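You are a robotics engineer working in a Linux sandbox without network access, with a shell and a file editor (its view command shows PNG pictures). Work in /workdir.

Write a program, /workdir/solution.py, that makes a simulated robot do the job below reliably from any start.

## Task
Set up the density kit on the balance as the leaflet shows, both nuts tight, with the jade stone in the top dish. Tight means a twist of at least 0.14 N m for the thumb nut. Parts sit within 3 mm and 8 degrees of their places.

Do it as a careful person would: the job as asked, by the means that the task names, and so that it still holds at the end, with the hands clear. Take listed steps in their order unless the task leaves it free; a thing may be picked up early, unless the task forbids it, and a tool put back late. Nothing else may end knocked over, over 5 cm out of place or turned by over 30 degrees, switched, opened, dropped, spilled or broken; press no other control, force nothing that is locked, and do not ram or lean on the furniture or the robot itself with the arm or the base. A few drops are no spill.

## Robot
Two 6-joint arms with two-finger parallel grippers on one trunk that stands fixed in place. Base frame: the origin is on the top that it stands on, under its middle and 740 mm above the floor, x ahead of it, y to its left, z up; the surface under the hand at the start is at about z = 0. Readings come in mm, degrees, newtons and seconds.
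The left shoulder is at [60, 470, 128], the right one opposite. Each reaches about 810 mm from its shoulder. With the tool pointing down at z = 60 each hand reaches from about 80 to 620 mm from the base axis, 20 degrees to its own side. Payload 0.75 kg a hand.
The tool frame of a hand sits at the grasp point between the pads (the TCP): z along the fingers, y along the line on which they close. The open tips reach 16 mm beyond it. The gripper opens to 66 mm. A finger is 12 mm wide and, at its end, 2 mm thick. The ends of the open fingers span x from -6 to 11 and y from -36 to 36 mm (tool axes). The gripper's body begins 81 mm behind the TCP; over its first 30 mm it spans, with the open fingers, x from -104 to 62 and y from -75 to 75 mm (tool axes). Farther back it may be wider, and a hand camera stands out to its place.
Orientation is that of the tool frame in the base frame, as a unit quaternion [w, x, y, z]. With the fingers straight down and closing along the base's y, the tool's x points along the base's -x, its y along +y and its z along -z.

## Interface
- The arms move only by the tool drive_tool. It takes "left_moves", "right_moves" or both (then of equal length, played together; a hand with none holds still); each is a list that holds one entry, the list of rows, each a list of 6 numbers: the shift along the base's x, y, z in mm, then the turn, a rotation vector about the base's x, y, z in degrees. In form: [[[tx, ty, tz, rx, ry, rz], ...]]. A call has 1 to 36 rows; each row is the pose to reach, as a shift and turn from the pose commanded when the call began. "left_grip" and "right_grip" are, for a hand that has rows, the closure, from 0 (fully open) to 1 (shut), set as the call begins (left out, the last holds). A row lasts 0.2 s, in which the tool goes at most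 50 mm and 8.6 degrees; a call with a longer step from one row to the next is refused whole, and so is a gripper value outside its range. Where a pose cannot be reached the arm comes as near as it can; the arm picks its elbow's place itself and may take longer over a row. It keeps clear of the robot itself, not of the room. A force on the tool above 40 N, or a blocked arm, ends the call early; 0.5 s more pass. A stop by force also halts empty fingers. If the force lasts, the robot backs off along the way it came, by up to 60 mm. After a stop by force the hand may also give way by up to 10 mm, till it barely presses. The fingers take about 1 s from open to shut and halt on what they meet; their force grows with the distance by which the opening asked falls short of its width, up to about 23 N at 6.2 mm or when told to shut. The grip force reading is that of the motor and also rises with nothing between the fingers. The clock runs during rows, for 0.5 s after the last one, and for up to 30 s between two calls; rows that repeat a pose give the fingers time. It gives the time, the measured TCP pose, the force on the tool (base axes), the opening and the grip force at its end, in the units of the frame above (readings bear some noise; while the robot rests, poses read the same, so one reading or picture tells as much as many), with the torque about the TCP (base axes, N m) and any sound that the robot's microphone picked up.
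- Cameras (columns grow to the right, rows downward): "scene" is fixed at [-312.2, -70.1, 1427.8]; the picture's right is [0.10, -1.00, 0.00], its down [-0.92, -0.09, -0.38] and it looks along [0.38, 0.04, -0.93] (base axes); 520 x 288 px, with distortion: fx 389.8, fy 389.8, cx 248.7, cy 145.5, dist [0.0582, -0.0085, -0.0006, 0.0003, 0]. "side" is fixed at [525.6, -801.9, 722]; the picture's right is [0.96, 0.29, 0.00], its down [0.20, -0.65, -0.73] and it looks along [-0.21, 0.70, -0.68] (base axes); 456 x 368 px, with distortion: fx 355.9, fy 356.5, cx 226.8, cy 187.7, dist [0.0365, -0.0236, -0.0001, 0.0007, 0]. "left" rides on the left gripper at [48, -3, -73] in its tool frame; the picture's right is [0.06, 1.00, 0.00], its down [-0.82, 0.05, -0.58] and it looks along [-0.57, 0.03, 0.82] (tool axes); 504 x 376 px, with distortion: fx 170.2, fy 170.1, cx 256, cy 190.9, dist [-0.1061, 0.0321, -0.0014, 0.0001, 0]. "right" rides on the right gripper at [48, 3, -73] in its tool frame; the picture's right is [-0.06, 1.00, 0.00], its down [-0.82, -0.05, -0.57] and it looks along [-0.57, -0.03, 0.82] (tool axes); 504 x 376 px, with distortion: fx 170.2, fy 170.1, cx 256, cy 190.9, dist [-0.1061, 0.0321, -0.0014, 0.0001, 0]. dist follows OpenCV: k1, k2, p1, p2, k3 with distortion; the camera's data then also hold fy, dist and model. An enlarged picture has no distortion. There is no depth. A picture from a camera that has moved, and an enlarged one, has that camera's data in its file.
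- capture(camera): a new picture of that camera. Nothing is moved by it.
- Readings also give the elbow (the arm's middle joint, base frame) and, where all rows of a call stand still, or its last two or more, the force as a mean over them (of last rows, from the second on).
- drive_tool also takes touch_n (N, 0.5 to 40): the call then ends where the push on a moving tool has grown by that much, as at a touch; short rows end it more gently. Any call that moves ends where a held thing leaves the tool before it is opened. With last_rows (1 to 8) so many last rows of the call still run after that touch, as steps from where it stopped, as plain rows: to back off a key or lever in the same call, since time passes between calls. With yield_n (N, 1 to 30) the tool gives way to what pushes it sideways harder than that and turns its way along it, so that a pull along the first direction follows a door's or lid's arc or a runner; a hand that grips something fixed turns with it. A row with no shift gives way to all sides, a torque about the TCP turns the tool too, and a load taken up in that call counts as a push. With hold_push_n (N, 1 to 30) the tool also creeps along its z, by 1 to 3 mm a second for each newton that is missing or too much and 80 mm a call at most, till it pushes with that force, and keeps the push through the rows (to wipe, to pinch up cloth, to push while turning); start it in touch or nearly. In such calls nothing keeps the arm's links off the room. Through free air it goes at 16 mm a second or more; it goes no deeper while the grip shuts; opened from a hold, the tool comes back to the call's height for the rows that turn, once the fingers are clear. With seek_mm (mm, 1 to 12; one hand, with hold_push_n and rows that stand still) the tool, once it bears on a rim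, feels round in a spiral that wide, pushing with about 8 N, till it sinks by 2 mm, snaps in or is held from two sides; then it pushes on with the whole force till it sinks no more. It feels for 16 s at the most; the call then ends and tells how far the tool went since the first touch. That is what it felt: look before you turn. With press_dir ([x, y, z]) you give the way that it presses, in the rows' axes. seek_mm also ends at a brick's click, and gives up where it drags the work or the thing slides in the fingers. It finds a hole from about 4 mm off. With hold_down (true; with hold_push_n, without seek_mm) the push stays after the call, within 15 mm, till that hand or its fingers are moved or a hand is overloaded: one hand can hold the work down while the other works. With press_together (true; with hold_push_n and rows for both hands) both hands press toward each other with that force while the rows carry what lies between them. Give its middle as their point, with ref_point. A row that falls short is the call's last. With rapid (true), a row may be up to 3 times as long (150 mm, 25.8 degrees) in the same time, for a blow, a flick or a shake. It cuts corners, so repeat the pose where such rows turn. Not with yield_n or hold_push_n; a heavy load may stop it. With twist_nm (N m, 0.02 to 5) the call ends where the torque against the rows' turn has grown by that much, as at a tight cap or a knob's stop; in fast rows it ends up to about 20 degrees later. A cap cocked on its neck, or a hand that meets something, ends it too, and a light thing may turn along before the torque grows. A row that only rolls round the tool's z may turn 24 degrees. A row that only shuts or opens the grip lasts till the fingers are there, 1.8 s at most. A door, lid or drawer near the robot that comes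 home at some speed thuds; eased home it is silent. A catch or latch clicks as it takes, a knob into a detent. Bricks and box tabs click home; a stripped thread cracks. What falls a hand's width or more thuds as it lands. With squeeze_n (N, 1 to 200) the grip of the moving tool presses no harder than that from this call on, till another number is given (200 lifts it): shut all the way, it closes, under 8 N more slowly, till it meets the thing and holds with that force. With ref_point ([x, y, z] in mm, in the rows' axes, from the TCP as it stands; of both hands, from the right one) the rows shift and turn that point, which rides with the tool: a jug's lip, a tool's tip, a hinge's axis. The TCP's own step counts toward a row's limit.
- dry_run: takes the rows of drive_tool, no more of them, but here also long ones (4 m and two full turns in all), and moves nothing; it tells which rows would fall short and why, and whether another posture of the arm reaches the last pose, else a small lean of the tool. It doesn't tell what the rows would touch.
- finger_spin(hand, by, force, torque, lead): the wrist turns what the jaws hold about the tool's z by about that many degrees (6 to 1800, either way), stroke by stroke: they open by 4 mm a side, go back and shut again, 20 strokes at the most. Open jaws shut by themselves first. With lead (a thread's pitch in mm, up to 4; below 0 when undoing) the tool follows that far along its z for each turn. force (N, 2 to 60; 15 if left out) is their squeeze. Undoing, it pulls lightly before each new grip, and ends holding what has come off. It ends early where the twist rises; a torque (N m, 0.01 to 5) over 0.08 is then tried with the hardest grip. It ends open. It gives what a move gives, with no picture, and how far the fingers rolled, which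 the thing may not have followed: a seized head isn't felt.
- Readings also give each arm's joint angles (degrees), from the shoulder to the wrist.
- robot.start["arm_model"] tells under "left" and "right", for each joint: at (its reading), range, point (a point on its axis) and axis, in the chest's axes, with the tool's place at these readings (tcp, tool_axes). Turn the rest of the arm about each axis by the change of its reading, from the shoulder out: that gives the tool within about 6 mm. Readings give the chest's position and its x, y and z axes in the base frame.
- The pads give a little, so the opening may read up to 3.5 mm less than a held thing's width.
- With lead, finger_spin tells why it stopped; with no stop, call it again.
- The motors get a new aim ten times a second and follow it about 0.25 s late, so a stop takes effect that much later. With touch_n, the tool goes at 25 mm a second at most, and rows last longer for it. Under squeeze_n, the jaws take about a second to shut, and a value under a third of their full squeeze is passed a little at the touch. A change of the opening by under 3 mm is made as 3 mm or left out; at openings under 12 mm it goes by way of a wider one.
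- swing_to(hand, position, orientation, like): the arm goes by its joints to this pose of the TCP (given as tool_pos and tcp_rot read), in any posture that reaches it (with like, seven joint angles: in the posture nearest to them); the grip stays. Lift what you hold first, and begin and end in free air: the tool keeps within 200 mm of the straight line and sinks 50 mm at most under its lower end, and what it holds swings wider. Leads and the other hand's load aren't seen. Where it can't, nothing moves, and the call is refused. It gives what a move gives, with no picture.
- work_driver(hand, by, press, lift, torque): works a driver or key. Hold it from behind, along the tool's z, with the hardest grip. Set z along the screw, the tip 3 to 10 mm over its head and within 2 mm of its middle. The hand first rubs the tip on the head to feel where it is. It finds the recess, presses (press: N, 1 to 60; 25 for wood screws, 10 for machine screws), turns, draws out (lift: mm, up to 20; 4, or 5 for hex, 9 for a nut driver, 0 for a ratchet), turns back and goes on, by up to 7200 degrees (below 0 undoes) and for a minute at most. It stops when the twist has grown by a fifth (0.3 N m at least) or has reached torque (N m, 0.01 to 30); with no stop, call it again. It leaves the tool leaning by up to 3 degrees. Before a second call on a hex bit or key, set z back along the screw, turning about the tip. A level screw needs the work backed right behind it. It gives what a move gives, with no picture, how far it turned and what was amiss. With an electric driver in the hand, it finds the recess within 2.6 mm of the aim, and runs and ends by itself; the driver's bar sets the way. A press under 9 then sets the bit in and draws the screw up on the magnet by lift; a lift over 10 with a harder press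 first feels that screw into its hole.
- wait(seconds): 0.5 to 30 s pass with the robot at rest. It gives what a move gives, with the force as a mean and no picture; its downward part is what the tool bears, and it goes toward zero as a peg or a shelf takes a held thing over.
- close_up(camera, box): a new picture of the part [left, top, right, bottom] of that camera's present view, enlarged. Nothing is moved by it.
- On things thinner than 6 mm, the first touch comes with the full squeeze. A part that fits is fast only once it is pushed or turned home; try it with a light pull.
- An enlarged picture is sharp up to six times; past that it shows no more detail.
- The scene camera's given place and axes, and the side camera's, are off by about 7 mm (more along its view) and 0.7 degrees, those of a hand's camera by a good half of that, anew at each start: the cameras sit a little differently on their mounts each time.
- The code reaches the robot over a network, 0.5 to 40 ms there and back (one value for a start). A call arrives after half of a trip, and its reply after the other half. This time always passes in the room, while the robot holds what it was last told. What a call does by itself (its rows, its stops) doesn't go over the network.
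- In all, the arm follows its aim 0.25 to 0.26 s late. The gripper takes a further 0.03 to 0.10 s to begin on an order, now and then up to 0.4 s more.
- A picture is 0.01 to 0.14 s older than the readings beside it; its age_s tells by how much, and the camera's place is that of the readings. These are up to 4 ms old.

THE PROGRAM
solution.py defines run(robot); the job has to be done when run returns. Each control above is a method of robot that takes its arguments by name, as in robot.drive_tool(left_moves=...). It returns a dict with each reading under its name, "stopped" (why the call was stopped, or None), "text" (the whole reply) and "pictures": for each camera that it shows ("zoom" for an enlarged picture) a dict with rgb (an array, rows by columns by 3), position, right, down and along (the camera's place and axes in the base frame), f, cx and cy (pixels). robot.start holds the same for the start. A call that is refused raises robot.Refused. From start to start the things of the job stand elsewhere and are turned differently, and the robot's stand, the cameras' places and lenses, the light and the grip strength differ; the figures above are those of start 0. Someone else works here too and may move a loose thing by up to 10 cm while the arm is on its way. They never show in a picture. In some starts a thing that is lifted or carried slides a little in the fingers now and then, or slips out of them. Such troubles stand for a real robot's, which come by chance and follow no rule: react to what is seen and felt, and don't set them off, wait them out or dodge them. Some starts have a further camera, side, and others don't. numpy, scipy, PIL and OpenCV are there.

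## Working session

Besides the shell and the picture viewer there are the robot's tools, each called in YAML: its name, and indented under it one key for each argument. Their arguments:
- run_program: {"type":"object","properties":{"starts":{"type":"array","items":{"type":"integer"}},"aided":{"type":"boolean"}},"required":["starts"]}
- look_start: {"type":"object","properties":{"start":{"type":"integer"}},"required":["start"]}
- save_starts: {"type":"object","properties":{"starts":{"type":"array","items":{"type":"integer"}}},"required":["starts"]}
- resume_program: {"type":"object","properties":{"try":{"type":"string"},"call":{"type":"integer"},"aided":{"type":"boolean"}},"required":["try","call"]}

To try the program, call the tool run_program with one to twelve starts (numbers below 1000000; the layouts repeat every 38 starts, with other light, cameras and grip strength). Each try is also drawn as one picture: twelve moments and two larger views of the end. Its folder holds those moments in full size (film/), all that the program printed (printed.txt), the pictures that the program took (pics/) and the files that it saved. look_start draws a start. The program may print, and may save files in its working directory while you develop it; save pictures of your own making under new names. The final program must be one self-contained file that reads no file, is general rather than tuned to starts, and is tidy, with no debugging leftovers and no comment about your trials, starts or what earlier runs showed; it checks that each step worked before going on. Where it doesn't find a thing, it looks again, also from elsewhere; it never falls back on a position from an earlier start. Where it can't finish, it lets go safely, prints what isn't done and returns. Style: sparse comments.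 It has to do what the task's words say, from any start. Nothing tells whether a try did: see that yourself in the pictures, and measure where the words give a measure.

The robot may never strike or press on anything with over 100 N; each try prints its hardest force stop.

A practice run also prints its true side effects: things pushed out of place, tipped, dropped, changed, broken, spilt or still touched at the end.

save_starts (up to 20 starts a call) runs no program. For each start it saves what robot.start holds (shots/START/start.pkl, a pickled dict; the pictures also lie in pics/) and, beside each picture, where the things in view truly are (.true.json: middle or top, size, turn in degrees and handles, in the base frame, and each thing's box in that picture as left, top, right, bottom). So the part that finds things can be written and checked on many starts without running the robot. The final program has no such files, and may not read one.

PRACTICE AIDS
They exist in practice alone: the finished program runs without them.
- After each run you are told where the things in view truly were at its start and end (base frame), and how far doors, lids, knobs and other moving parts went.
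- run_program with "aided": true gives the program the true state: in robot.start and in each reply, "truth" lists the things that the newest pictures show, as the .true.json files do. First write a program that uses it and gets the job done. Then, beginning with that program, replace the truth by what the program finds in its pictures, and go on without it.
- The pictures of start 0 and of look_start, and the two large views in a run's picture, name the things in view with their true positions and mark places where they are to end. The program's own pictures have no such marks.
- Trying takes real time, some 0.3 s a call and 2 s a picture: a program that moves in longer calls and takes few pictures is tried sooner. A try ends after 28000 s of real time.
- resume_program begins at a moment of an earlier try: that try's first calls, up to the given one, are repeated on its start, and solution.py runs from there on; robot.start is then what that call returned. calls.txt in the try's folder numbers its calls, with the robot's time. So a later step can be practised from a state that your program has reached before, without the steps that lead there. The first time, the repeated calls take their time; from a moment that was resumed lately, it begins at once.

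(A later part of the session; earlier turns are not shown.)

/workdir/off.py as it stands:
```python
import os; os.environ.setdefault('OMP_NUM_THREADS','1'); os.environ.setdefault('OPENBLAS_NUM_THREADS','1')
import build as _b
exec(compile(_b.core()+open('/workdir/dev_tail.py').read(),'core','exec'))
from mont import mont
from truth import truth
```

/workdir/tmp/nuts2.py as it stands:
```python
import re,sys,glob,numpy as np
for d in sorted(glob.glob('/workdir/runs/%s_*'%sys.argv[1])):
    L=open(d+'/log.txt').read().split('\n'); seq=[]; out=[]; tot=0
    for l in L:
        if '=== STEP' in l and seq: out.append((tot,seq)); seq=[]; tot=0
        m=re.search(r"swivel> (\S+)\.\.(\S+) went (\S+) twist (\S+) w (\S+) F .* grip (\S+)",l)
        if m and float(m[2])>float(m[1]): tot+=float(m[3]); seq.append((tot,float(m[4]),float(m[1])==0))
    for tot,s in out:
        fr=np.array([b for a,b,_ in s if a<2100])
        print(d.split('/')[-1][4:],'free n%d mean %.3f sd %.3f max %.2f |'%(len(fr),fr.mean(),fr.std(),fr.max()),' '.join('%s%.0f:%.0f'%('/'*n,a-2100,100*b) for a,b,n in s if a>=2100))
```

```bash
cd /workdir && cat src/c_models.py; cat tmp/fz.py tmp/taps.py tmp/nuts3.py; ls runs | tail -12
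```

```text
# ---------------------------------------------------------------- the kit (origins at the feet)
def turned(*profile, clear=False, **more):
    s = Shape(clear)
    s.lathe(profile, **more)
    return s


def rectangle(x, y, z, a, b=None):
    return [(x + i * a, y + j * (b or a), z) for i, j in ((-1, -1), (1, -1), (1, 1), (-1, 1))]


def balance_shape():
    """The origin lies under the pin and the display faces -y."""
    s = Shape()
    knee, low = np.array([-74, 41.5]), np.array([-112, 19.6])
    s.hull([(x, y, z) for x in (-100, 100) for y, z in ((72, 3.8), (72, 41.5), knee, low, (-112, 3.8))])
    for y in (-58, 58):
        s.loop(rectangle(0, y, 41.5, 20.5, 4.6))
    s.lathe([(9, 41.5), (9, 52), (8, 53), (0, 53)])
    s.hull([p for a, z in ((6, 53), (6, 62.8), (4.8, 64)) for p in rectangle(0, 0, z, a)])
    d = unit(low - knee)
    s.loop([(x, *(knee + t * d)) for x, t in ((-90, 3.7), (90, 3.7), (90, 38.5), (-90, 38.5))], (0, d[1], -d[0]))
    return s


def frame_shape():
    s = Shape()
    for k in (-1, 1):
        s.box((k * 10.9, k * 92), (-8.8, 8.8), (0, 12), keep=lambda a, b: max(abs(a[0]), abs(b[0])) > 20)
        s.lathe([(5, 12), (5, 128.6), (4.6, 129), (2.4, 129), (2.4, 150.3), (1.7, 151), (0, 151)], shift(k * 50))
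        s.lathe([(3.5, 12), (3.5, 22), (2.5, 23), (0, 23)], shift(k * 79.7))
        for z, n in ((0, (0, -1)), (12, (0, 1))):
            s.circle(rz(90 - 90 * k), 14, z, (1, 0), n, arc=(39, 141))
    s.rod(14, 0, 12)
    s.loop(rectangle(0, 0, 12, 6.2))
    return s


def bridge_shape():
    s = Shape()
    s.box((-20, 20), (-54.3, 54.3), (34.2, 39), keep=lambda a, b: a[1] != b[1])
    for k in (-1, 1):
        s.box((-20, 20), (k * 54.3, k * 62), (0, 39), keep=lambda a, b: max(abs(a[1]), abs(b[1])) > 60 or min(a[2], b[2]) < 1)
        s.lathe([(8.8, 39), (8.8, 55), (0, 55)], shift(0, k * 43.1))
        s.loop(rectangle(0, k * 43.1, 55, 4.2))
    s.lathe([(31, 34.2), (31, 45), (28, 45), (27, 44), (27, 39)], skip=(4,))
    return s


def post_shape():
    s = Shape()
    s.box((-4, 4), (-4, 4), (0, 78), keep=lambda a, b: not (a[1] == b[1] == 4 and a[2] == b[2] == 78))
    s.box((-4, 4), (4, 21.1), (70, 78), keep=lambda a, b: a[1] != b[1])
    s.lathe([(5.6, 70), (5.6, 78), (3.3, 78), (3.3, 70)], shift(0, 25), skip=(3,))
    return s


def bar_shape():
    s = Shape()
    s.box((-64, 64), (-16, 16), (0, 10))
    for x, r in ((-50, 2.9), (0, 11.6), (50, 2.9)):
        s.circle(shift(x), r, 10)
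    return s


def hanger_shape():
    s = turned((15, 102), (15, 111.5), (14.5, 112), (4, 112), (4, 118), (3, 119), (0, 119))
    s.lathe([(11, 95.2), (11, 102)], skip=(1,))
    s.lathe([(9.08, -0.2), (9.08, 6.3), (7.5, 6.3), (7.5, 2)], skip=(3,))
    s.lathe([(1.5, 2), (1.5, 94), (0, 94)], skip=(0, 1))
    return s


def thermometer_shape():
    s = turned((0, 0), (0.85, 0.17), (1.57, 0.65), (2.05, 1.37), (2.22, 2.22), (2.22, 68), (4.93, 68), (4.93, 83),
               (3.95, 84), (0, 84), skip=(5,), smooth=(1, 2, 3, 4))
    s.circle(np.eye(4), 2.22, 10.4, (1, 0), w=0.7)
    return s


def holder_shape():
    s = Shape()
    s.box((-85, 85), (-30, 30), (0, 19.6))
    s.box((-30, 85), (18.5, 30), (19.6, 120.5))
    s.box((-30, 85), (-26, 30), (120.5, 128))
    s.loop(rectangle(-64.2, -10, 19.6, 4.4))
    for x, r in ((52, 11.6), (-5, 3.3)):
        s.circle(shift(x, -6), r, 128, w=0.5)
    return s


def leaflet_shape():
    """The origin lies under the middle of the lower edge and the sheet leans back along +y."""
    s = Shape()
    s.hull([(x, y, z) for x in (-210, 210) for y, z in ((0, 0), (170, 265), (193, 0))], w=0)
    sheet = shift(z=1) @ rx(57.2)
    for x, y, a, b in ((0, 157, 210, 157), (160.2, 44.5, 36.2, 33)):
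        s.loop(apply(sheet, rectangle(x, y, 0, a, b)), sheet[:3, 2])
    rules = [((x, 7, 0), (x, 266, 0)) for x in np.linspace(-120.3, 120.3, 4)]
    for ends in rules + [((-200, y, 0), (200, y, 0)) for y in (93, 180)]:
        s.line(*apply(sheet, ends), sheet[:3, 2], w=0.5)
    return s


def gripper_shapes():
    body = Shape()
    for xs, y, zs in (((-27, 27), 75, (-115, -81)), ((-35, 32), 32, (-215, -115)), ((-106, -30), 24, (-135, -80)),
                      ((27, 66), 17, (-102, -62))):
        body.box(xs, (-y, y), zs, w=0)
    cuts = ((-1.5, 9.5, 2, 16.1), (-7, 12.5, 10, 0), (-22, 24, 40, -48), (-22, 24, 42, -81))
    fingers = {k: Shape() for k in (-1, 1)}
    for k, finger in fingers.items():
        finger.hull([(x, k * y, z) for x0, x1, thick, z in cuts for x in (x0, x1) for y in (0, thick)], w=0)
    return body, fingers


def fingertips_shape(width):
    """The fingers' edges that the hand's camera sees, in the tool's frame."""
    s = Shape(clear=True)
    a, b = np.array([9.015, 0.132, 16.127]), np.array([-0.974, -0.142, 15.322])
    da, db = np.array([0.181, 0.496, -1]), np.array([-0.367, 0.103, -1])
    for k in (-1, 1):
        for ends in ((a + 0.06 * (b - a), b + 0.06 * (a - b)), (a + da / 2, a + 30 * da), (b + db / 2, b + 45 * db)):
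            s.line(*((np.array(ends) + (0, width / 2, 0)) * (1, k, 1)), (1, 0, -1), (-1, 0, 1))
    s.rod(1, -1, 0)
    return s


def room_shapes():
    """The table, the left wall, the wall ahead, the camera mast and the arms' feet."""
    table, mast, feet = Shape(), Shape(), Shape()
    table.box((-300, 900), (-800, 800), (-50, 0), w=0)
    walls = Shape()
    walls.box((-300, 900), (600, 700), (0, 900), w=0)
    walls.box((730, 900), (-800, 600), (0, 900), w=0)
    mast.rod(50, 0, 60)
    mast.rod(32, 60, 800)
    for y in (-470, 470):
        feet.rod(108, 0, 25, shift(60, y))
        feet.rod(72, 25, 170, shift(60, y))
    return table, walls, mast, feet


def grasp(point, floor, azimuth, tilt):
    """The tool's pose with the point between its pads and its tips at the height floor or above.

    The tool points toward the azimuth as it tilts, with its camera on the low side."""
    t = np.radians(abs(tilt))
    depth = np.clip((point[2] - floor - 5.5 * np.sin(t)) / np.cos(t), 2.6, 12)
    height = max(point[2], floor + 5.5 * np.sin(t) + depth * np.cos(t))
    return shift(point[0], point[1], height) @ rz(azimuth) @ ry(180 - tilt) @ shift(-4, 0, depth - 16)


TILTS = (-35, -20, -10, 0, 10, 20, 30, 40, 50)


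def round_grips(width, height, floor, best=15, tilts=TILTS):
    return [(grasp((0, 0, height), floor, 0, t), width, ((t - best) / 35) ** 2) for t in tilts]


def frame_grips():
    return [(grasp((50, 0, 116), 0, a + skew, t), 10, ((t - 10) / 35) ** 2 + abs(skew) / 20)
            for a in (-90, 90) for skew in (-25, 0, 25) for t in TILTS[:-1]]


def bridge_grips():
    return [(grasp((0, -43, 37), 26, a, t), 40, ((t - 15) / 35) ** 2 + (a < 0)) for a in (90, -90) for t in TILTS]


def bar_grips():
    return [(grasp((x, 0, 5), 1.5, 0, t), 32, ((t - 15) / 35) ** 2 + abs(x + 20) / 40)
            for x in (-20, 0) for t in TILTS]


def post_grips():
    """By the head, to stand the post up."""
    return [(grasp((0, 0, 68), 0, a, t), 8, ((t - 20) / 35) ** 2 + 2 * (a < 0)) for a in (90, -90) for t in TILTS]


def lying(shape, R):
    """The pose in which the shape, turned by R, lies on the table with its middle over the origin."""
    P = apply(R, shape.skin()[0])
    return pose(-np.r_[(P.min(0) + P.max(0))[:2] / 2, P[:, 2].min()]) @ R


def kind(shape, period, grips=(), falls=(), handles=(), rests=(np.eye(4),)):
    """A period of 0 marks a round thing, else it is the turn after which the thing looks the same.

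    Falls are the turns in which it may lie after a fall. A lying thing is taken by a handle: a point, the axis along
    which the fingers close, a width and a cost. Those that cost 3 or more only serve to get it out of a corner."""
    return SimpleNamespace(shape=shape, period=period, turns=[rz(a) for a in range(0, 360, period or 15)], grips=list(grips),
                           rests=list(rests), falls=[lying(shape, R) for R in falls], handles=handles)


def round_kind(shape, grips, falls, *handles, **more):
    return kind(shape, 0, grips, [ry(a) for a in falls], [((0, 0, z), 1, *rest) for z, *rest in handles], **more)


POST_RESTS = [shift(0, 39, 4) @ rx(90)] + [shift(12 * k, 39, 4) @ rx(88.8) @ rz(90 * k) for k in (-1, 1)]
POST_RESTS.append(shift(0, 39, 3.7) @ rx(69.2) @ rz(180))
POST_HANDLES = [((0, 0, z), axis, 8, cost) for z, cost in ((24, 0), (44, 1), (11, 3), (61, 3)) for axis in (0, 1)]
POST_HANDLES += [((0, 17, 74), axis, 8, 3) for axis in (0, 2)]
FRAME_HANDLES = [((0, 0, 6), 2, 12, 0)] + [((x, 0, 50), 0, 10, 2) for x in (-50, 50)]
BRIDGE_HANDLES = [((0, y * k, z), axis, width, cost) for k in (-1, 1)
                  for y, z, axis, width, cost in ((43, 37, 0, 40, 0), (43, 44.6, 2, 21, 1), (58, 20, 1, 8, 2))]

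KINDS = {
    'balance': kind(balance_shape(), 360),
    'holder': kind(holder_shape(), 360),
    'leaflet': kind(leaflet_shape(), 360),
    'collar': round_kind(turned((20, 0), (20, 9), (9.6, 9), (9.6, 0)), round_grips(40, 4.5, 1.5), [90], (4.5, 40, 0)),
    'frame': kind(frame_shape(), 180, frame_grips(), [rx(94.4)], FRAME_HANDLES),
    'weight': round_kind(turned((12, 0), (12, 12), (5, 12), (4, 11), (4, 0), skip=(4,)), round_grips(24, 6.5, 2),
                         [90], (7, 24, 0)),
    'bridge': kind(bridge_shape(), 180, bridge_grips(), [ry(72.2), rx(90), rx(180)], BRIDGE_HANDLES),
    'beaker': round_kind(turned((26, 0), (26, 70), (24, 70), clear=True), round_grips(52, 55, 0, 15, TILTS + (-5, 5, 15)),
                         [90, 180], (18, 52, 0)),
    'post': kind(post_shape(), 360, post_grips(), (), POST_HANDLES, POST_RESTS),
    'thermometer': round_kind(thermometer_shape(), round_grips(10, 77, 70.5, 25), [87.7],
                              (45, 4.4, 0), (25, 4.4, 1), (76, 10, 3), rests=()),
    'bar': kind(bar_shape(), 180, bar_grips(), [rx(90)], [((x, 0, 5), 2, 10, 0) for x in (-30, 30)]),
    'nut': round_kind(turned((7, 0), (7, 4), (11, 4), (11, 12.4), (10.4, 13), (2.85, 13), (2.85, 0), skip=(6,)),
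                      round_grips(22, 8.5, 2.5, 0, (-10, 0, 6, 12, 18, 24, 30, 37)), [90, 180], (8, 22, 0)),
    'hanger': round_kind(hanger_shape(), round_grips(30, 107.5, 103.5, 25, TILTS + (58,)), [86.6],
                         (80, 3, 0), (65, 3, 2), (107, 30, 3), rests=()),
    'dish': round_kind(turned((9.8, 0), (9.8, 7), (15.8, 8), (17, 9.2), (17, 16.4), (16.4, 17), (15.5, 17), (14, 15.5),
                              (14, 12), skip=(8,)), round_grips(34, 13, 6, 25, TILTS + (58,)), [52, 90, 180], (12, 34, 0)),
    'jade': round_kind(turned((10.5, 0), (10.5, 6), (9.2, 10), (6, 12.9), (0, 14), smooth=(1, 2, 3)),
                       round_grips(21, 6, 3.5, 5), [90, 180], (3.5, 21, 0)),
}
BODY, FINGERS = gripper_shapes()
ROOM = room_shapes()


def gripper(T, width):
    return [(BODY, T)] + [(FINGERS[k], T @ shift(y=k * width / 2)) for k in (-1, 1)]
import re,sys,glob,numpy as np,pickle
allp=[]
for d in sorted(glob.glob('/workdir/runs/%s_*'%sys.argv[1])):
    C=pickle.load(open(d+'/calls.pkl','rb')); ev=[]
    for l in open(d+'/log.txt'):
        m=re.match(r" *(\d+) +\d+ (pick|close_on>|insert|put_down|hand_over|confirm>|swivel>|=== STEP) ?(.*)",l)
        if m: ev.append((int(m[1]),m[2],m[3][:22]))
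    seg={}
    for n,nm,k,r in C:
        if nm!='drive_tool': continue
        s='left' if 'left_moves' in k else 'right'; F=np.array(r[s+'_force'])
        e=[x for x in ev if x[0]<n][-1:] or [(0,'','')]
        seg.setdefault(e[0],[]).append((F[2],np.hypot(*F[:2]),n))
    print(d.split('/')[-1],end=': ')
    for e,v in seg.items():
        v=np.array(v)
        if e[1]=='pick': allp.append(v[:,0].max())
        if v[:,0].max()>(13 if e[1]=='pick' else 22) or v[:,0].min()<-20 or v[:,1].max()>24: print('[%s %s z%.0f/%.0f xy%.0f @%d]'%(e[1],e[2].strip(),v[:,0].max(),v[:,0].min(),v[:,1].max(),v[np.abs(v[:,:2]).max(1).argmax(),2]),end=' ')
    print()
print(np.percentile(allp,[10,50,75,90,95,99]).round(1),len(allp))
import re,sys,glob,numpy as np
gate=dict(collar=22.5,frame=11,weight=11,bridge=5,beaker=6,post=16,thermometer=68,bar=22,nut=7.2,hanger=102,dish=7,jade=3)
rows=[]
for d in sorted(glob.glob('/workdir/runs/%s_*'%sys.argv[1])):
    cur=None
    for l in open(d+'/log.txt'):
        m=re.match(r" *(\d+) +\d+ insert (\w+) (\w+) q \[(.*)\]",l)
        if m: cur=[m[3],d.split('start')[1],m[2][0],int(float(m[4].split()[2])),int(m[1]),[]]; rows.append(cur)
        m=re.search(r"see_seat> miss \[(.*?)\] h (\S+) .* F \[(.*)\]",l)
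        if m and cur: cur[5].append('%.0f:%.0f'%(float(m[2])-gate[cur[0]],float(m[3].split(',')[2])))
        if 'sink>' in l and cur: cur[5][-1]='S'+cur[5][-1]
for r in sorted(rows,key=lambda r:list(gate).index(r[0])):
    if r[0]!='jade': print(r[0][:5],r[1],r[2],'e%d'%r[3],'@%d'%r[4],' '.join(r[5][2:][:int(sys.argv[2])]))
import re,sys,glob,numpy as np,pickle
for d in sorted(glob.glob('/workdir/runs/%s_*'%sys.argv[1])):
    L=open(d+'/log.txt').read().split('\n'); seq=[]; out=[]; back=[]; side=''
    C=pickle.load(open(d+'/calls.pkl','rb'))
    full={s:np.median([r[s+'_finger_force'] for n,nm,k,r in C if k.get(s+'_grip')==1 and k.get('squeeze_n')==200] or [0]) for s in ('left','right')}
    for l in L:
        m=re.search(r"insert (\w+) nut q (.*)",l)
        if m: side=m[1]+' '+m[2]
        if '=== STEP' in l and seq: out.append((side,seq,back)); seq=[]; back=[]
        m=re.search(r"swivel> (\S+)\.\.(\S+) went (\S+) twist (\S+) w (\S+) F .* grip (\S+)",l)
        if m: (seq if float(m[2])>float(m[1]) else back).append((float(m[3]),float(m[4]),float(m[6])))
    for side,s,b in out:
        s=np.array(s);b=np.array(b); fr=s[np.cumsum(s[:,0])<2100,1]
        print(d.split('/')[-1][4:],'full %.1f used %.1f'%(full[side.split()[0]],s[-1,2]),'cw %.3f±%.3f  open ccw %.3f±%.3f'%(fr.mean(),fr.std(),b[:,1].mean(),b[:,1].std()),'top',np.sort(s[:,1])[-3:],side)
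029_start16
030_start16
031_start16
032_start13
032_start14
032_start15
032_start17
032_start19
032_start3
032_start4
032_start8
032_start9
```

```bash
cd /workdir && python3 tmp/fz.py 032 | cut -c1-420; python3 tmp/taps.py 032 14 | awk 'NF>10' | cut -c1-150
```

```text
032_start13: 
032_start14: 
032_start15: 
032_start17: 
032_start19: 
032_start3: 
032_start4: [pick right post tilt 0 q [ z21/-4 xy11 @1337] [pick right post tilt 0 q [8 z28/-5 xy8 @1546] [pick left bar tilt 10 q [-4 z16/0 xy6 @1824] 
032_start8: [pick right post tilt 20 q [ z20/2 xy9 @1699] [pick right post tilt 0 q [ z37/0 xy13 @1738] [pick left bar tilt 10 q [-5 z17/2 xy5 @1928] 
032_start9: 
[ 3.4  6.3  7.7  9.9 12.3 23.8] 163
frame 14 l e59 @74 4:2 2:1 5:2 5:2 -4:1 S-11:0
weigh 13 r e117 @878 2:2 2:3 -1:3 -1:4 -1:3 -0:4 -0:6 -1:5 -0:8 0:7 -1:6 -0:7 -4:2 S-11:4
weigh 14 r e124 @392 4:4 -2:4 -1:3 -1:3 -1:3 -2:5 -0:7 -0:7 -1:6 -0:8 -1:6 0:6 -0:8 -0:9
weigh 15 l e82 @124 3:3 -1:2 0:4 -0:2 0:4 -0:3 -0:2 -5:2 S-12:2
weigh 15 l e62 @172 3:2 -0:2 -0:4 -1:3 0:4 -2:4 -2:5 0:4 -1:4 0:5 0:5 0:5 -1:3 -3:2
weigh 15 r e99 @224 5:3 -1:3 -1:3 -1:3 -4:3 S-10:4
weigh 3 r e100 @116 2:2 -2:2 0:5 0:3 -2:3 -2:4 -1:5 0:6 -1:5 -0:6 0:6 0:7 -1:6 -3:4
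weigh 8 r e118 @133 3:3 -1:3 -1:4 -1:5 -2:5 -1:6 -1:6 0:6 -0:7 -0:6 -4:3 S-11:2
weigh 9 r e91 @145 2:3 -1:3 0:4 0:3 -8:3 S-12:-1
bridg 13 r e83 @956 2:3 3:2 2:1 0:2 -2:12 -1:12 2:2 -4:2 S-6:1
bridg 8 l e67 @291 1:1 2:2 2:2 -1:13 -1:10 -0:9 4:1 -1:9 -0:6 -1:4 2:1 -2:12 -1:7 -4:1
beake 14 l e44 @478 7:1 0:3 0:2 -0:2 -1:2 1:2 0:2 -0:2 -0:3 -0:3 1:2 -0:2 -0:2 0:2
beake 14 l e42 @537 8:2 -2:3 -0:2 -2:2 -2:2 -1:3 -3:2 S-5:7
post 14 l e54 @594 6:2 -1:1 4:2 2:3 -6:2 S-13:4 -13:12 -13:4
post 17 r e61 @320 0:3 2:15 5:3 4:2 2:15 1:3 -5:3 S-15:5
post 4 r e84 @1647 6:3 4:3 -3:4 S-14:8 -14:13 -14:13
post 9 l e69 @448 0:3 -2:10 S-2:6 -1:15 -6:3 S-14:10 -15:12 S-15:2
therm 13 r e83 @2595 4:3 4:4 2:5 5:4 -5:2 S-68:8
therm 14 r e90 @637 6:3 1:7 0:6 0:6 0:6 0:5 1:8 4:4 -5:3 S-68:9
therm 15 r e79 @1628 4:4 -2:4 1:4 -1:3 -4:3 S-68:7
therm 17 r e74 @360 3:4 -4:4 3:6 5:4 -0:6 -2:6 S-68:7
therm 19 r e89 @2115 3:2 -5:3 6:4 1:7 0:6 0:6 0:7 2:7 2:4 1:3 -6:3 S-68:11
therm 3 r e89 @1196 4:3 -4:2 4:4 3:4 -0:5 -0:6 -0:7 -0:5 1:6 3:4 -3:4 S-68:7
bar 14 l e54 @682 3:4 0:5 4:2 0:4 -2:4 S-22:6
bar 4 r e63 @1857 6:3 0:6 0:4 0:6 5:4 -3:3 S-22:4
nut 9 r e42 @697 3:7 5:7 5:6 5:6 4:7 3:6 5:-0 6:6 6:-3 5:6 5:6 5:6 4:4 5:6
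dish 19 r e66 @2541 8:3 1:4 1:4 1:3 1:4 1:4 2:4 1:3 1:3 1:4 1:4 2:4 1:4 1:4
```

```bash
cd /workdir && cat tmp/raw.py; grep -n "pick .* post\|STOPPED" runs/032_start4/log.txt | head; python3 tmp/nuts2.py 032 | cut -c1-260
```

```text
import pickle,numpy as np,sys
np.set_printoptions(precision=1,suppress=True,linewidth=220)
C=pickle.load(open('/workdir/runs/%s/calls.pkl'%sys.argv[1],'rb'))
for n,nm,k,r in C:
    if int(sys.argv[2])<=n<=int(sys.argv[3]) and nm=='drive_tool':
        s='left' if 'left_moves' in k else 'right'; R=np.array(k[s+'_moves'][0])
        extra=[l for l in r['text'].split('\n') if not l.startswith(('clock','left','right','chest'))]
        print(n,s[0],len(R),'first',R[0][:3],'last',R[-1],'pos',r[s+'_tool_pos'],'q',np.array(r[s+'_joint angles'])[[0,1,3,4,5,6]],'F',r[s+'_force'],k.get(s+'_grip',''),' '.join(extra)[:int(sys.argv[4]) if len(sys.argv)>4 else 150])
297:1327  1078 pick right post tilt 0 q [ 33.  -1. 137.   0.  45.  94.]
309:1537  1178 pick right post tilt 0 q [80. 25. 96. -0. 58. 50.]
314:1547  1196 STOPPED stopped in row 10 (right hand): the force on the tool passed its limit at 43 N (the readings are from after the stop); the commanded pose is now the measured one
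325:1613  1239 pick left post tilt 0 q [-82.  40.  71.   0.  70.  67.]
start13 free n15 mean -0.011 sd 0.048 max 0.06 | /12:-1 25:-0 38:2 51:0 64:1 70:16 /83:9 89:14 95:21 101:21
start13 free n7 mean 0.034 sd 0.021 max 0.07 | /9:7 22:1 35:5 48:9 61:14 67:13 73:6 86:20 92:24 98:23
start14 free n14 mean 0.051 sd 0.023 max 0.09 | /13:2 26:3 39:6 52:8 65:11 71:13 75:16 /87:14 93:19 99:25
start14 free n7 mean 0.019 sd 0.046 max 0.09 | /9:3 20:6 /33:1 46:8 59:11 65:12 71:8 84:11 90:14 96:19 102:17 108:14 114:9 120:4 132:20 139:13 145:8 157:17 163:17 169:14 175:10 181:7 193:18 199:9 212:14 218:22 224:22
start15 free n19 mean 0.018 sd 0.036 max 0.11 | /0:-4 /13:1 26:-3 39:-3 52:-4 65:-4 78:-2 91:-4 104:-9 105:6 /118:9 130:12 136:8 149:8 162:3 175:14 181:16 187:7 200:0 209:19 /221:23 227:23
start15 free n12 mean 0.043 sd 0.033 max 0.11 | /11:7 24:9 30:5 43:6 56:7 69:12 76:11 82:13 87:20 93:23 99:25
start17 free n9 mean -0.032 sd 0.040 max 0.05 | /7:2 20:4 33:5 46:-2 59:12 65:11 71:8 83:15 89:25
start17 free n7 mean 0.049 sd 0.015 max 0.07 | /11:5 24:-0 37:5 50:7 63:11 69:19 75:13 81:9 94:20 100:19 106:20 113:10 119:13 125:19 132:7 137:11 143:15 150:-1 156:10 162:-2 /167:7 173:13 178:22
start19 free n13 mean 0.012 sd 0.032 max 0.06 | /9:0 22:0 35:5 40:6 /53:8 66:10 72:16 78:7 91:16 97:23 103:27
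start19 free n7 mean 0.044 sd 0.014 max 0.07 | /11:0 24:4 37:1 50:5 63:11 69:15 75:16 81:13 87:12 93:21 99:24
start3 free n7 mean 0.026 sd 0.028 max 0.07 | /9:3 22:6 35:3 48:5 61:8 73:20 79:15 85:8 98:16 104:25
start3 free n12 mean 0.037 sd 0.043 max 0.10 | /11:2 24:7 37:3 44:7 /57:7 70:11 76:14 82:20 87:25
start4 free n7 mean 0.051 sd 0.037 max 0.10 | /10:9 23:1 36:2 49:8 62:9 68:6 81:15 87:17 93:22 99:22
start4 free n15 mean 0.030 sd 0.040 max 0.12 | /11:1 24:-2 37:1 50:-3 60:0 /73:13 79:18 85:16 91:18 97:11 103:3 116:9 122:21 128:15 134:13 140:3 146:10 152:17 158:16 164:15 170:7 176:11 182:27
start8 free n7 mean 0.030 sd 0.021 max 0.07 | /10:-0 23:1 36:3 49:2 62:9 68:14 74:24 80:22
start8 free n14 mean 0.061 sd 0.032 max 0.10 | /9:4 15:4 /28:1 41:4 54:7 67:8 79:18 85:24 91:20
start9 free n7 mean 0.037 sd 0.024 max 0.07 | /11:3 24:5 37:5 50:2 63:8 76:5 89:9 95:16 101:21 107:14 113:12 119:6 125:8 130:17 136:20
start9 free n27 mean 0.037 sd 0.027 max 0.12 | /13:6 /26:1 39:7 52:3 65:7 78:17 84:20 90:27
```

```bash
cd /workdir && grep -v "   fit" runs/032_start4/log.txt | awk '$1>=1320 && $1<=1625' | cut -c1-170 | head -50; python3 tmp/raw.py 032_start4 1328 1345 0 | cut -c1-200; python3 tmp/raw.py 032_start8 1730 1745 0 | cut -c1-200
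```

```text
1327  1078 pick right post tilt 0 q [ 33.  -1. 137.   0.  45.  94.]
1333  1093 settle> True [-1.53 -0.97 -1.21 -0.11 -0.16  0.28]
1336  1098 settle> True [ 0.89 -0.64  0.96  0.1  -0.23  0.09]
1336  1098 close_on [-0.99  0.4  -0.97 -0.25 -0.03 -0.09]
1337  1099 close_on> width 6.9
1339  1104 put_down [153.8  -29.08   4.1 ]
1342  1117 settle> True [ 0.05  1.42  0.3  -0.04  0.22 -0.27]
1537  1178 pick right post tilt 0 q [80. 25. 96. -0. 58. 50.]
1542  1185 settle> True [ 0.61  0.1   1.53 -1.61  1.1   0.04]
1547  1196 STOPPED stopped in row 10 (right hand): the force on the tool passed its limit at 43 N (the readings are from after the stop); the commanded pose is now the me
1547  1196 TROUBLE Trouble('the right arm was stopped: stopped in row 10 (right hand): the force on the tool passed its limit at 43 N (the readings are from after the sto
1549  1199 CHECKPOINT 6_1549 call 1549
1549  1199 === STEP (6, 'post') clock 512.6
1549  1202 lose post
1549  1202 TROUBLE Trouble('no grip brings the post to its place') fetch<mount<advance
1551  1209 CHECKPOINT 6_1551 call 1551
1551  1209 === STEP (6, 'post') clock 518.5
1554  1218 look_at> right [120 -60   5] d340
1560  1225   FOUND post right 0.57 [126. -61.   5.] yaw -150 lean 89
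1560  1225 searched right missing []
1613  1239 pick left post tilt 0 q [-82.  40.  71.   0.  70.  67.]
1620  1257 settle> True [ 2.08 -0.06 -0.44  0.33  1.08  0.18]
1625  1267 settle> True [-1.3  -1.23  1.27  0.15  0.07 -0.23]
1625  1267 close_on [-1.71  0.47 -1.3   0.16  0.01  0.24]
1328 r 1 first [0. 0. 0.] last [0. 0. 0. 0. 0. 0.] pos [347.4, -39.2, 163.5] q [ 55.9  34.4  51.6   1.   94.1 -85.2] F [-5.9, -9.8, -3.7] 0.6060606060606061 
1329 r 23 first [ 0.7 -1.3  3.4] last [ -23.5 -209.1   69.5    0.6    4.6 -141.4] pos [326.7, -242.7, 231.9] q [39.6 -1.7 91.3  1.5 90.5 39.5] F [5.9, 5.2, 3.6]  
1330 r 16 first [ -4.9 -10.3  -2.8] last [ -48.4  -81.1 -181.5   -1.4    3.   -60.9] pos [276.0, -326.9, 61.2] q [ 32.3  -8.5 133.7   1.8  55.1  92.2] F [0.3, 0.1, 3.3]  
1332 r 7 first [0.6 1.3 2.1] last [  0.8   2.1 -22.4  -0.2  -0.6   0.4] pos [275.9, -326.3, 37.8] q [ 33.   -5.5 136.    1.1  49.3  92.9] F [0.9, 0.9, 2.2]  
1334 r 6 first [ 0.9 -0.2  1.7] last [  1.6  -0.3 -15.9   0.1   0.1  -0.5] pos [277.6, -326.5, 21.5] q [ 32.8  -2.6 136.9   1.2  45.7  93. ] F [-0.3, 0.2, 3.3]  
1336 r 5 first [1.2 0.1 1.7] last [ 0.3 -0.5 -6.4  0.3  0.1  0.2] pos [278.5, -326.9, 16.3] q [ 32.3  -2.  137.4   1.9  44.1  91.8] F [0.5, 0.1, 14.3]  
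1337 r 1 first [0. 0. 0.] last [0. 0. 0. 0. 0. 0.] pos [276.3, -327.9, 16.2] q [ 32.3  -2.1 137.6   2.   44.5  91.8] F [-4.8, -3.2, 20.9] 1.0 
1338 r 9 first [2.5 1.9 8.4] last [ 3.8  3.5 55.4  1.1 -1.4  0.2] pos [277.4, -326.6, 60.0] q [ 32.3  -8.4 133.8   1.8  54.4  92.1] F [0.4, 0.0, -5.1]  
1340 r 27 first [-0.9 -0.7 -2.5] last [-145.7  283.6   -9.6   -0.7   -0.2   90.4] pos [136.2, -42.8, 60.3] q [79.  20.7 94.5  2.2 64.6 48.2] F [0.9, 0.3, 2.5]  
1342 r 8 first [0.1 0.1 5.2] last [  0.7   0.2 -35.2  -0.6  -1.2  -0.6] pos [137.5, -40.3, 24.0] q [79.4 24.7 95.8  1.  59.9 49.9] F [0.6, 1.3, 2.5]  
1343 r 4 first [0.5 1.7 4.1] last [-0.1 -1.1 -7.7  0.  -0.1  0.4] pos [137.2, -41.3, 16.8] q [79.6 25.1 96.7  0.6 58.4 50.1] F [0.8, 2.0, 4.3]  
1344 r 2 first [ 1.2  4.  10.6] last [ 1.2  4.  10.6  1.2 -0.3 -0.4] pos [137.0, -42.8, 16.8] q [79.6 25.1 96.7  0.6 58.9 50.1] F [-0.9, -2.0, -1.7]  
1345 r 1 first [0. 0. 0.] last [0. 0. 0. 0. 0. 0.] pos [137.0, -42.4, 17.1] q [79.6 25.1 96.6  0.6 58.9 50.1] F [-0.2, -5.1, -2.4] 1.0 
1730 r 7 first [ 0.4 -1.5 -3.9] last [ -0.1  -1.8 -29.   -2.7   2.7   0.1] pos [100.6, -234.9, 37.4] q [ 78.4  -6.5 137.4   2.7  53.    0.7] F [-0.1, 1.5, 3.6]  
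1732 r 5 first [0.4 1.  1.3] last [ -0.1   0.2 -15.9  -0.1   0.8  -0. ] pos [100.1, -234.5, 21.5] q [ 78.   -3.6 138.2   3.7  50.   -0.5] F [0.2, 0.5, 2.0]  
1734 r 6 first [-0.1  1.1  1.4] last [-0.1  0.1 -6.8  0.1 -0.5  0. ] pos [100.8, -234.1, 16.7] q [ 78.   -3.  138.7   3.5  48.4  -0.5] F [0.4, -1.3, 13.5]  
1735 r 10 first [ 4.7  5.7 13.2] last [-0.6 -0.  -0.8  0.   0.2  0.2] pos [99.8, -236.0, 16.8] q [ 78.1  -3.1 139.    3.5  48.5  -0.1] F [0.6, -3.2, 17.3]  
1736 r 10 first [ 5.6  6.7 13. ] last [ 0.4  1.  -1.   0.1  0.1  0. ] pos [99.9, -233.7, 16.6] q [ 78.2  -2.9 138.7   3.5  48.2  -0.1] F [-0.3, -4.4, 26.9]  
1737 r 10 first [ 5.6  5.4 12.7] last [ 0.4 -0.3 -1.2 -0.   0.1  0. ] pos [101.1, -233.6, 16.7] q [ 77.7  -2.9 138.7   3.9  48.2  -0.9] F [-0.5, -6.5, 28.6]  
1738 r 10 first [ 4.9  5.4 13. ] last [-0.4 -0.4 -1.  -0.1 -0.1  0. ] pos [101.8, -234.3, 16.5] q [ 77.8  -3.  138.8   3.5  48.2  -0.4] F [0.9, -8.3, 37.1]  
1739 r 1 first [0. 0. 0.] last [0. 0. 0. 0. 0. 0.] pos [108.4, -235.3, 16.3] q [ 77.2  -3.1 138.9   2.   47.8  -0.1] F [10.5, -8.0, 31.2] 1.0 
1740 r 9 first [8.8 4.2 9.8] last [ 0.9  6.7 57.2  2.2 -0.6 -0.2] pos [101.2, -232.6, 59.1] q [ 78.2  -9.4 135.1   2.8  57.9   0.8] F [0.7, -1.4, -4.8]  
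1742 l 1 first [0. 0. 0.] last [0. 0. 0. 0. 0. 0.] pos [304.5, 464.7, 307.1] q [  4.3 -24.3  99.   -3.7  98.4  -2.3] F [-1.8, 0.4, -3.1] 0.6666666666666667 
1743 r 18 first [ 0.9 -1.3 -7.1] last [143.1 287.9 286.4  51.3 -46.   52.1] pos [242.8, 60.1, 341.7] q [ 67.8   5.4  81.6  16.2  33.  -75.8] F [-2.8, -7.0, -4.4]  
1745 l 22 first [2.  0.3 0.2] last [ -42.8 -281.2  116.2   35.7  -27.9 -136.6] pos [260.8, 185.4, 421.1] q [ 63.9 -12.5  71.4 -16.1  91.7 -90.7] F [-0.8, 5.1, -5.2]  
```

```bash
cd /workdir && cat tmp/bias2.py | head -40; echo ----; cat tmp/taps2.py; python3 tmp/taps2.py 032 weight | cut -c1-250; python3 tmp/taps2.py 032 thermometer | cut -c1-250
```

```text
import sys; sys.path.insert(0,'/workdir/tmp')
import bias as B
from bias import *
def bias(shape,data,sd=3):
    out=[]
    for pic,X,oth in data:
        m=np.mean(shape.skin()[1:],0); p=apply(X,m); r=unit(p)@X[:3,:3]
        cov=spread(.7,.7,.7,.7,.7,.3); cov[:3,:3]+=np.outer(r,r)*(0.05*norm(p))**2
        f=fit([(pic,np.eye(4),oth)],[(shape,np.eye(4))],X,cov)
        if f and f.score>.4:
            d=apply(f.T,m)-p; up=unit(X[:3,2]-unit(p)*(unit(p)@X[:3,2])); out.append((100*d@unit(p)/norm(p),d@up,f.score))
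    if not out: return 'none'
    out=np.array(out); return 'n%d depth%% med %.2f mad %.2f  up %.2f mad %.2f score %.3f'%(len(out),np.median(out[:,0]),1.48*np.median(abs(out[:,0]-np.median(out[:,0]))),np.median(out[:,1]),1.48*np.median(abs(out[:,1]-np.median(out[:,1]))),out[:,2].mean())
if __name__=='__main__':
    D=data('weight',60)
    print('old',bias(KINDS['weight'].shape,D))
    for c in (.3,.5,.7):
        for skip in ((5,),(1,5)):
            print(c,skip,bias(turned((12,0),(12,12-c),(12-c,12),(5,12),(4,11),(4,0),skip=skip),D),flush=True)
        print(c,'smooth',bias(turned((12,0),(12,12-c),(12-c,12),(5,12),(4,11),(4,0),skip=(5,),smooth=(1,)),D),flush=True)
    for name in 'collar nut dish beaker bridge bar post thermometer hanger frame'.split(): print(name,bias(KINDS[name].shape,data(name)),flush=True)
----
import re,sys,glob,numpy as np
for d in sorted(glob.glob('/workdir/runs/%s_*'%sys.argv[1])):
    cur=None; rows=[]
    for l in open(d+'/log.txt'):
        m=re.match(r" *(\d+) +\d+ insert (\w+) (\w+) q \[(.*)\]",l)
        if m: cur=[m[3],d.split('start')[1],m[2][0],int(m[1]),[]]; rows.append(cur)
        m=re.search(r"see_seat> miss \[(.*?)\] h (\S+) yaw \S+ tilt (\S+) .* F \[(.*)\]",l)
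        if m and cur: x,y=map(float,m[1].split()); cur[4].append('(%.1f,%.1f|%.0f t%.0f)'%(x,y,float(m[2]),float(m[3])))
        m=re.search(r"confirm> \w+ \[(.*)\]",l)
        if m and cur: cur[4].append('=> '+' '.join(m[1].split()[:3]))
    for r in rows:
        if r[0]==sys.argv[2]: print(r[1],r[2],'@%d'%r[3],' '.join(r[4][3:]))
13 l @846 (0.6,-0.9|14 t0) (0.8,-0.3|10 t2) (0.8,-0.0|9 t1) (0.9,-0.1|1 t0) => -1.4 0.4 -1.6
13 r @878 (-0.5,-0.1|13 t0) (0.6,0.0|10 t2) (0.2,0.1|10 t2) (0.3,-0.4|10 t2) (-0.2,0.3|11 t2) (-0.3,-2.0|11 t1) (0.2,-0.4|10 t0) (-0.9,1.2|11 t1) (-1.7,-1.4|11 t2) (0.5,0.5|10 t1) (-0.9,-0.1|11 t0) (1.0,0.1|7 t1) (1.3,0.1|-0 t0) => 0.4 0.1 -0.2
14 l @355 (0.3,-0.3|8 t0) (0.1,-0.1|-1 t0) => 0.2 -0. -1.7
14 r @392 (1.0,0.4|9 t2) (0.3,0.1|10 t2) (0.5,0.4|10 t1) (0.1,-0.0|10 t2) (0.9,-0.3|9 t0) (-1.6,-1.9|11 t0) (-0.6,-1.2|11 t0) (0.3,0.1|10 t0) (-0.9,-0.7|11 t0) (0.6,0.3|10 t1) (-2.7,0.3|11 t0) (-1.8,1.4|11 t0) (-1.6,1.5|11 t1) (1.0,0.0|6 t2) (1.0,0.0
15 l @124 (0.6,-0.7|10 t2) (-0.4,-1.7|11 t2) (-1.8,0.5|11 t2) (0.6,2.3|11 t1) (-0.9,1.3|11 t3) (0.2,1.4|11 t2) (1.4,-0.1|6 t0) (1.4,0.2|-0 t1)
15 l @172 (0.4,-0.6|11 t3) (-1.0,0.0|11 t0) (0.9,0.2|10 t0) (-0.4,1.2|11 t0) (1.2,0.3|9 t0) (1.2,0.3|10 t0) (-1.9,0.4|11 t0) (1.2,-0.8|10 t1) (-0.9,-0.7|11 t0) (-1.9,0.2|11 t0) (-1.6,0.3|11 t1) (1.4,-0.2|10 t1) (1.4,0.0|8 t1) (1.5,-0.1|-0 t0) => -1.9
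15 r @224 (0.5,0.0|10 t1) (0.4,0.3|10 t2) (0.1,-0.1|10 t1) (0.8,0.3|7 t1) (1.0,0.4|0 t0) => 1.4 0.2 -0.7
17 l @120 (1.3,-0.2|9 t3) (-0.3,-1.2|11 t1) (0.9,0.1|7 t0) (1.1,0.1|0 t0) => -2.3 0. -0.9
17 r @151 (1.0,-0.3|6 t0) (1.7,0.2|-1 t0) => 2.6 -0. -2.3
19 l @427 (0.1,0.5|10 t2) (0.5,-0.0|8 t0) (0.5,-0.1|1 t0) => -0.1 0.3 -0.7
19 r @486 (1.0,0.1|7 t0) (0.9,-0.1|0 t0) => 1.6 0.1 -1.5
3 r @116 (0.9,0.1|10 t2) (-0.6,1.8|11 t2) (-1.8,-0.2|11 t1) (1.0,-0.4|9 t1) (0.6,0.0|10 t0) (0.3,0.1|10 t0) (-1.3,-0.1|11 t0) (0.7,0.2|10 t1) (-0.2,-0.1|10 t0) (-1.4,-1.0|11 t0) (-0.1,-1.8|11 t0) (0.9,0.2|10 t1) (1.1,0.1|8 t1) (1.2,-0.2|0 t1) => -2. 
3 r @199 (1.0,0.0|7 t0) (1.6,0.2|4 t2) (1.5,0.2|0 t0) => 1.4 -1. -2.2
4 l @120 (-0.2,-0.6|11 t3) (0.9,0.3|4 t2) (1.1,0.1|2 t1) (1.9,0.6|-0 t0) => -1. 1.9 -1.4
4 l @174 (1.0,-0.5|6 t0) (1.3,-0.2|-0 t0) => 0.5 0.4 -0.2
8 r @133 (0.7,0.2|10 t2) (0.8,0.7|10 t2) (0.1,0.5|10 t0) (0.7,-0.1|10 t0) (0.3,-0.0|10 t0) (-0.0,-0.6|10 t1) (-1.8,-0.5|11 t0) (-1.1,0.7|11 t0) (-0.2,-1.1|11 t2) (0.6,-0.4|7 t2) (0.9,-0.6|-0 t1) => -2. 0.3 -1.2
8 r @231 (0.3,-0.3|7 t1) (0.0,0.7|-0 t1) => 0.4 0.1 -0.2
9 l @114 (0.0,0.2|11 t3) (0.7,-0.2|8 t0) (0.9,0.1|-0 t0) => -1. 0.2 -1.
9 r @145 (0.9,0.5|10 t2) (-0.8,1.9|11 t3) (-1.2,-1.4|11 t1) (0.9,0.2|4 t3) (1.7,-0.3|-0 t0) => 2. -0.2 -1.7
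13 r @2595 (1.7,-0.8|72 t0) (-1.3,-1.6|70 t0) (-0.9,0.7|73 t0) (0.9,-1.5|63 t1) (1.7,-0.1|0 t0) => -0.1 -0.3 -0.1
14 r @637 (-0.3,-0.8|69 t1) (0.0,-0.1|68 t1) (0.3,-0.1|68 t0) (0.1,1.2|68 t1) (-0.6,0.3|68 t0) (-5.3,0.3|69 t4) (-0.1,0.5|72 t0) (0.1,-0.5|63 t0) (-0.2,-0.1|0 t0) => -0.1 -0.5 -0.
15 r @1628 (-1.3,1.3|66 t2) (1.2,-0.8|69 t1) (-0.8,0.5|67 t0) (0.7,-0.2|64 t1) (1.1,-0.3|0 t1) => -0.1 -0.2 0.1
17 r @360 (4.4,-0.3|64 t5) (-2.6,-0.8|71 t0) (-0.6,-0.1|73 t0) (0.8,0.5|68 t1) (0.4,-0.6|66 t0) (1.7,0.7|0 t4) => -0.2 -0.5 0.1
19 r @2115 (3.8,-0.8|63 t5) (-1.6,0.7|74 t0) (-1.9,0.9|69 t1) (-0.1,-0.1|68 t1) (-0.1,-0.6|68 t1) (-0.5,-0.2|68 t1) (-4.6,1.2|70 t5) (-3.1,1.1|70 t4) (2.4,0.7|69 t0) (3.4,-0.4|62 t2) (2.0,0.4|0 t1) => -0.3 0. 0.1
3 r @1196 (4.4,-0.2|64 t5) (-2.0,-0.1|72 t0) (0.0,0.2|71 t0) (-1.1,0.3|68 t0) (0.3,0.2|68 t1) (-0.1,-0.1|68 t1) (-0.5,-0.1|68 t0) (-4.6,-0.1|69 t5) (0.6,0.2|71 t0) (0.8,-0.8|65 t0) (1.2,-0.4|0 t0) => 0.8 -0.1 0.3
4 r @1689 (-0.0,-0.9|65 t0) (-0.2,0.1|1 t0) => 0.2 0.2 0.2
8 r @1790 (0.8,0.2|64 t0) (0.1,-0.0|0 t0) => -0.1 -0.4 0.2
9 r @488 (0.9,0.3|65 t1) (0.9,-0.6|1 t0) => -0.2 -0.1 0.2
```

```bash
cd /workdir && cat tmp/bias.py; cat recs.py
```

```text
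import sys; sys.path.insert(0,'/workdir')
from off import *
import recs,random,glob
def samples(name,runs,n=40,held=False):
    out=[]
    for run in runs:
        got=[]
        for f in sorted(glob.glob(f'/workdir/runs/{run}/m/*.pkl')):
            st=pickle.load(open(f,'rb')); R={r['name']:r for r in st['recs']}
            if st['side']=='scene' or name not in R or R[name]['held']!=held or R[name]['score']<.5 or R[name]['count']<35: continue
            if (R[name]['score']>.5) and 'balance' in R and R['balance']['score']>.45: got.append((run,int(f[-8:-4])))
        random.Random(1).shuffle(got); out+=got[:n//len(runs)+1]
    return out
def prep(name,run,n):
    st=recs.load(run,n,Picture); r=[r for r in st['recs'] if r['name']==name][-1]; th=st['things']
    best=None
    for s in [s for s in STEPS if s.name==name]:
        B=[T for nm,T in th if nm==s.base][0]
        for seat in ([s.seat,rz(180)@s.seat] if name=='post' else [s.seat]):
          for S in KINDS[name].turns:
            X=B@seat@S; d=norm(diff(X,r['T'])[:3])+norm(diff(X,r['T'])[3:])/20
            if best is None or d<best[0]: best=d,X
    X=best[1]
    if norm(diff(X,r['T'])[:3])>6: return None
    oth=[(KINDS[nm].shape,T) for nm,T in th if not(nm==name and norm((T-X)[:3,3])<15)]
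    for side,T,w in st['hands']: oth+=gripper(T,w)[side==st['side']:]
    return st['pic'],X,oth
def bias(shape,data):
    out=[]
    for pic,X,oth in data:
        pic.claimed[:]=0
        f=fit([(pic,np.eye(4),oth)],[(shape,np.eye(4))],X,spread(3,3,3,.7,.7,.3))
        if f and f.score>.4:
            m=np.mean(shape.skin()[1:],0); p=apply(X,m); d=apply(f.T,m)-p; up=unit(X[:3,2]-unit(p)*(unit(p)@X[:3,2])); out.append((100*d@unit(p)/norm(p),d@up,f.score))
    out=np.array(out); return 'n%d depth%% med %.2f mad %.2f  up %.2f mad %.2f score %.3f'%(len(out),np.median(out[:,0]),1.48*np.median(abs(out[:,0]-np.median(out[:,0]))),np.median(out[:,1]),1.48*np.median(abs(out[:,1]-np.median(out[:,1]))),out[:,2].mean())
RUNS=[os.path.basename(d) for d in sorted(glob.glob('/workdir/runs/032_*'))]
def data(name,n=40): return [d for d in (prep(name,*s) for s in samples(name,RUNS,n)) if d]
if __name__=='__main__':
    for name in sys.argv[1:]: print(name,bias(KINDS[name].shape,data(name)),flush=True)
"""Pictures of a dev run with the fits made in them."""
import json,glob,pickle,os,numpy as np,cv2
_ix={}
def index(run):
    if run not in _ix:
        _ix[run]=[(f,json.load(open(f))) for f in sorted(glob.glob(f'/workdir/runs/{run}/pics/*.json'),key=lambda f:int(os.path.basename(f).split('_')[0])) if 'true' not in f]
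    return _ix[run]
def load(run,n,Picture):
    st=pickle.load(open(f'/workdir/runs/{run}/m/{n:04d}.pkl','rb')); c=st['cam']
    fs=[(abs(int(os.path.basename(f).split('_')[0])-n),f,j) for f,j in index(run) if abs(j['f']-c['f'])+abs(j['cx']-c['cx'])+abs(j['cy']-c['cy'])<.3]
    fs=[(np.linalg.norm(np.array(j['position'])-st['C'][:3,3])//40,d,f,j) for d,f,j in fs]
    _,_,f,j=min(fs,key=lambda x:x[:3]); d=dict(j); d['rgb']=cv2.imread(f[:-5]+'.png')[:,:,::-1]
    st['pic']=Picture(d); st['file']=f; return st
```

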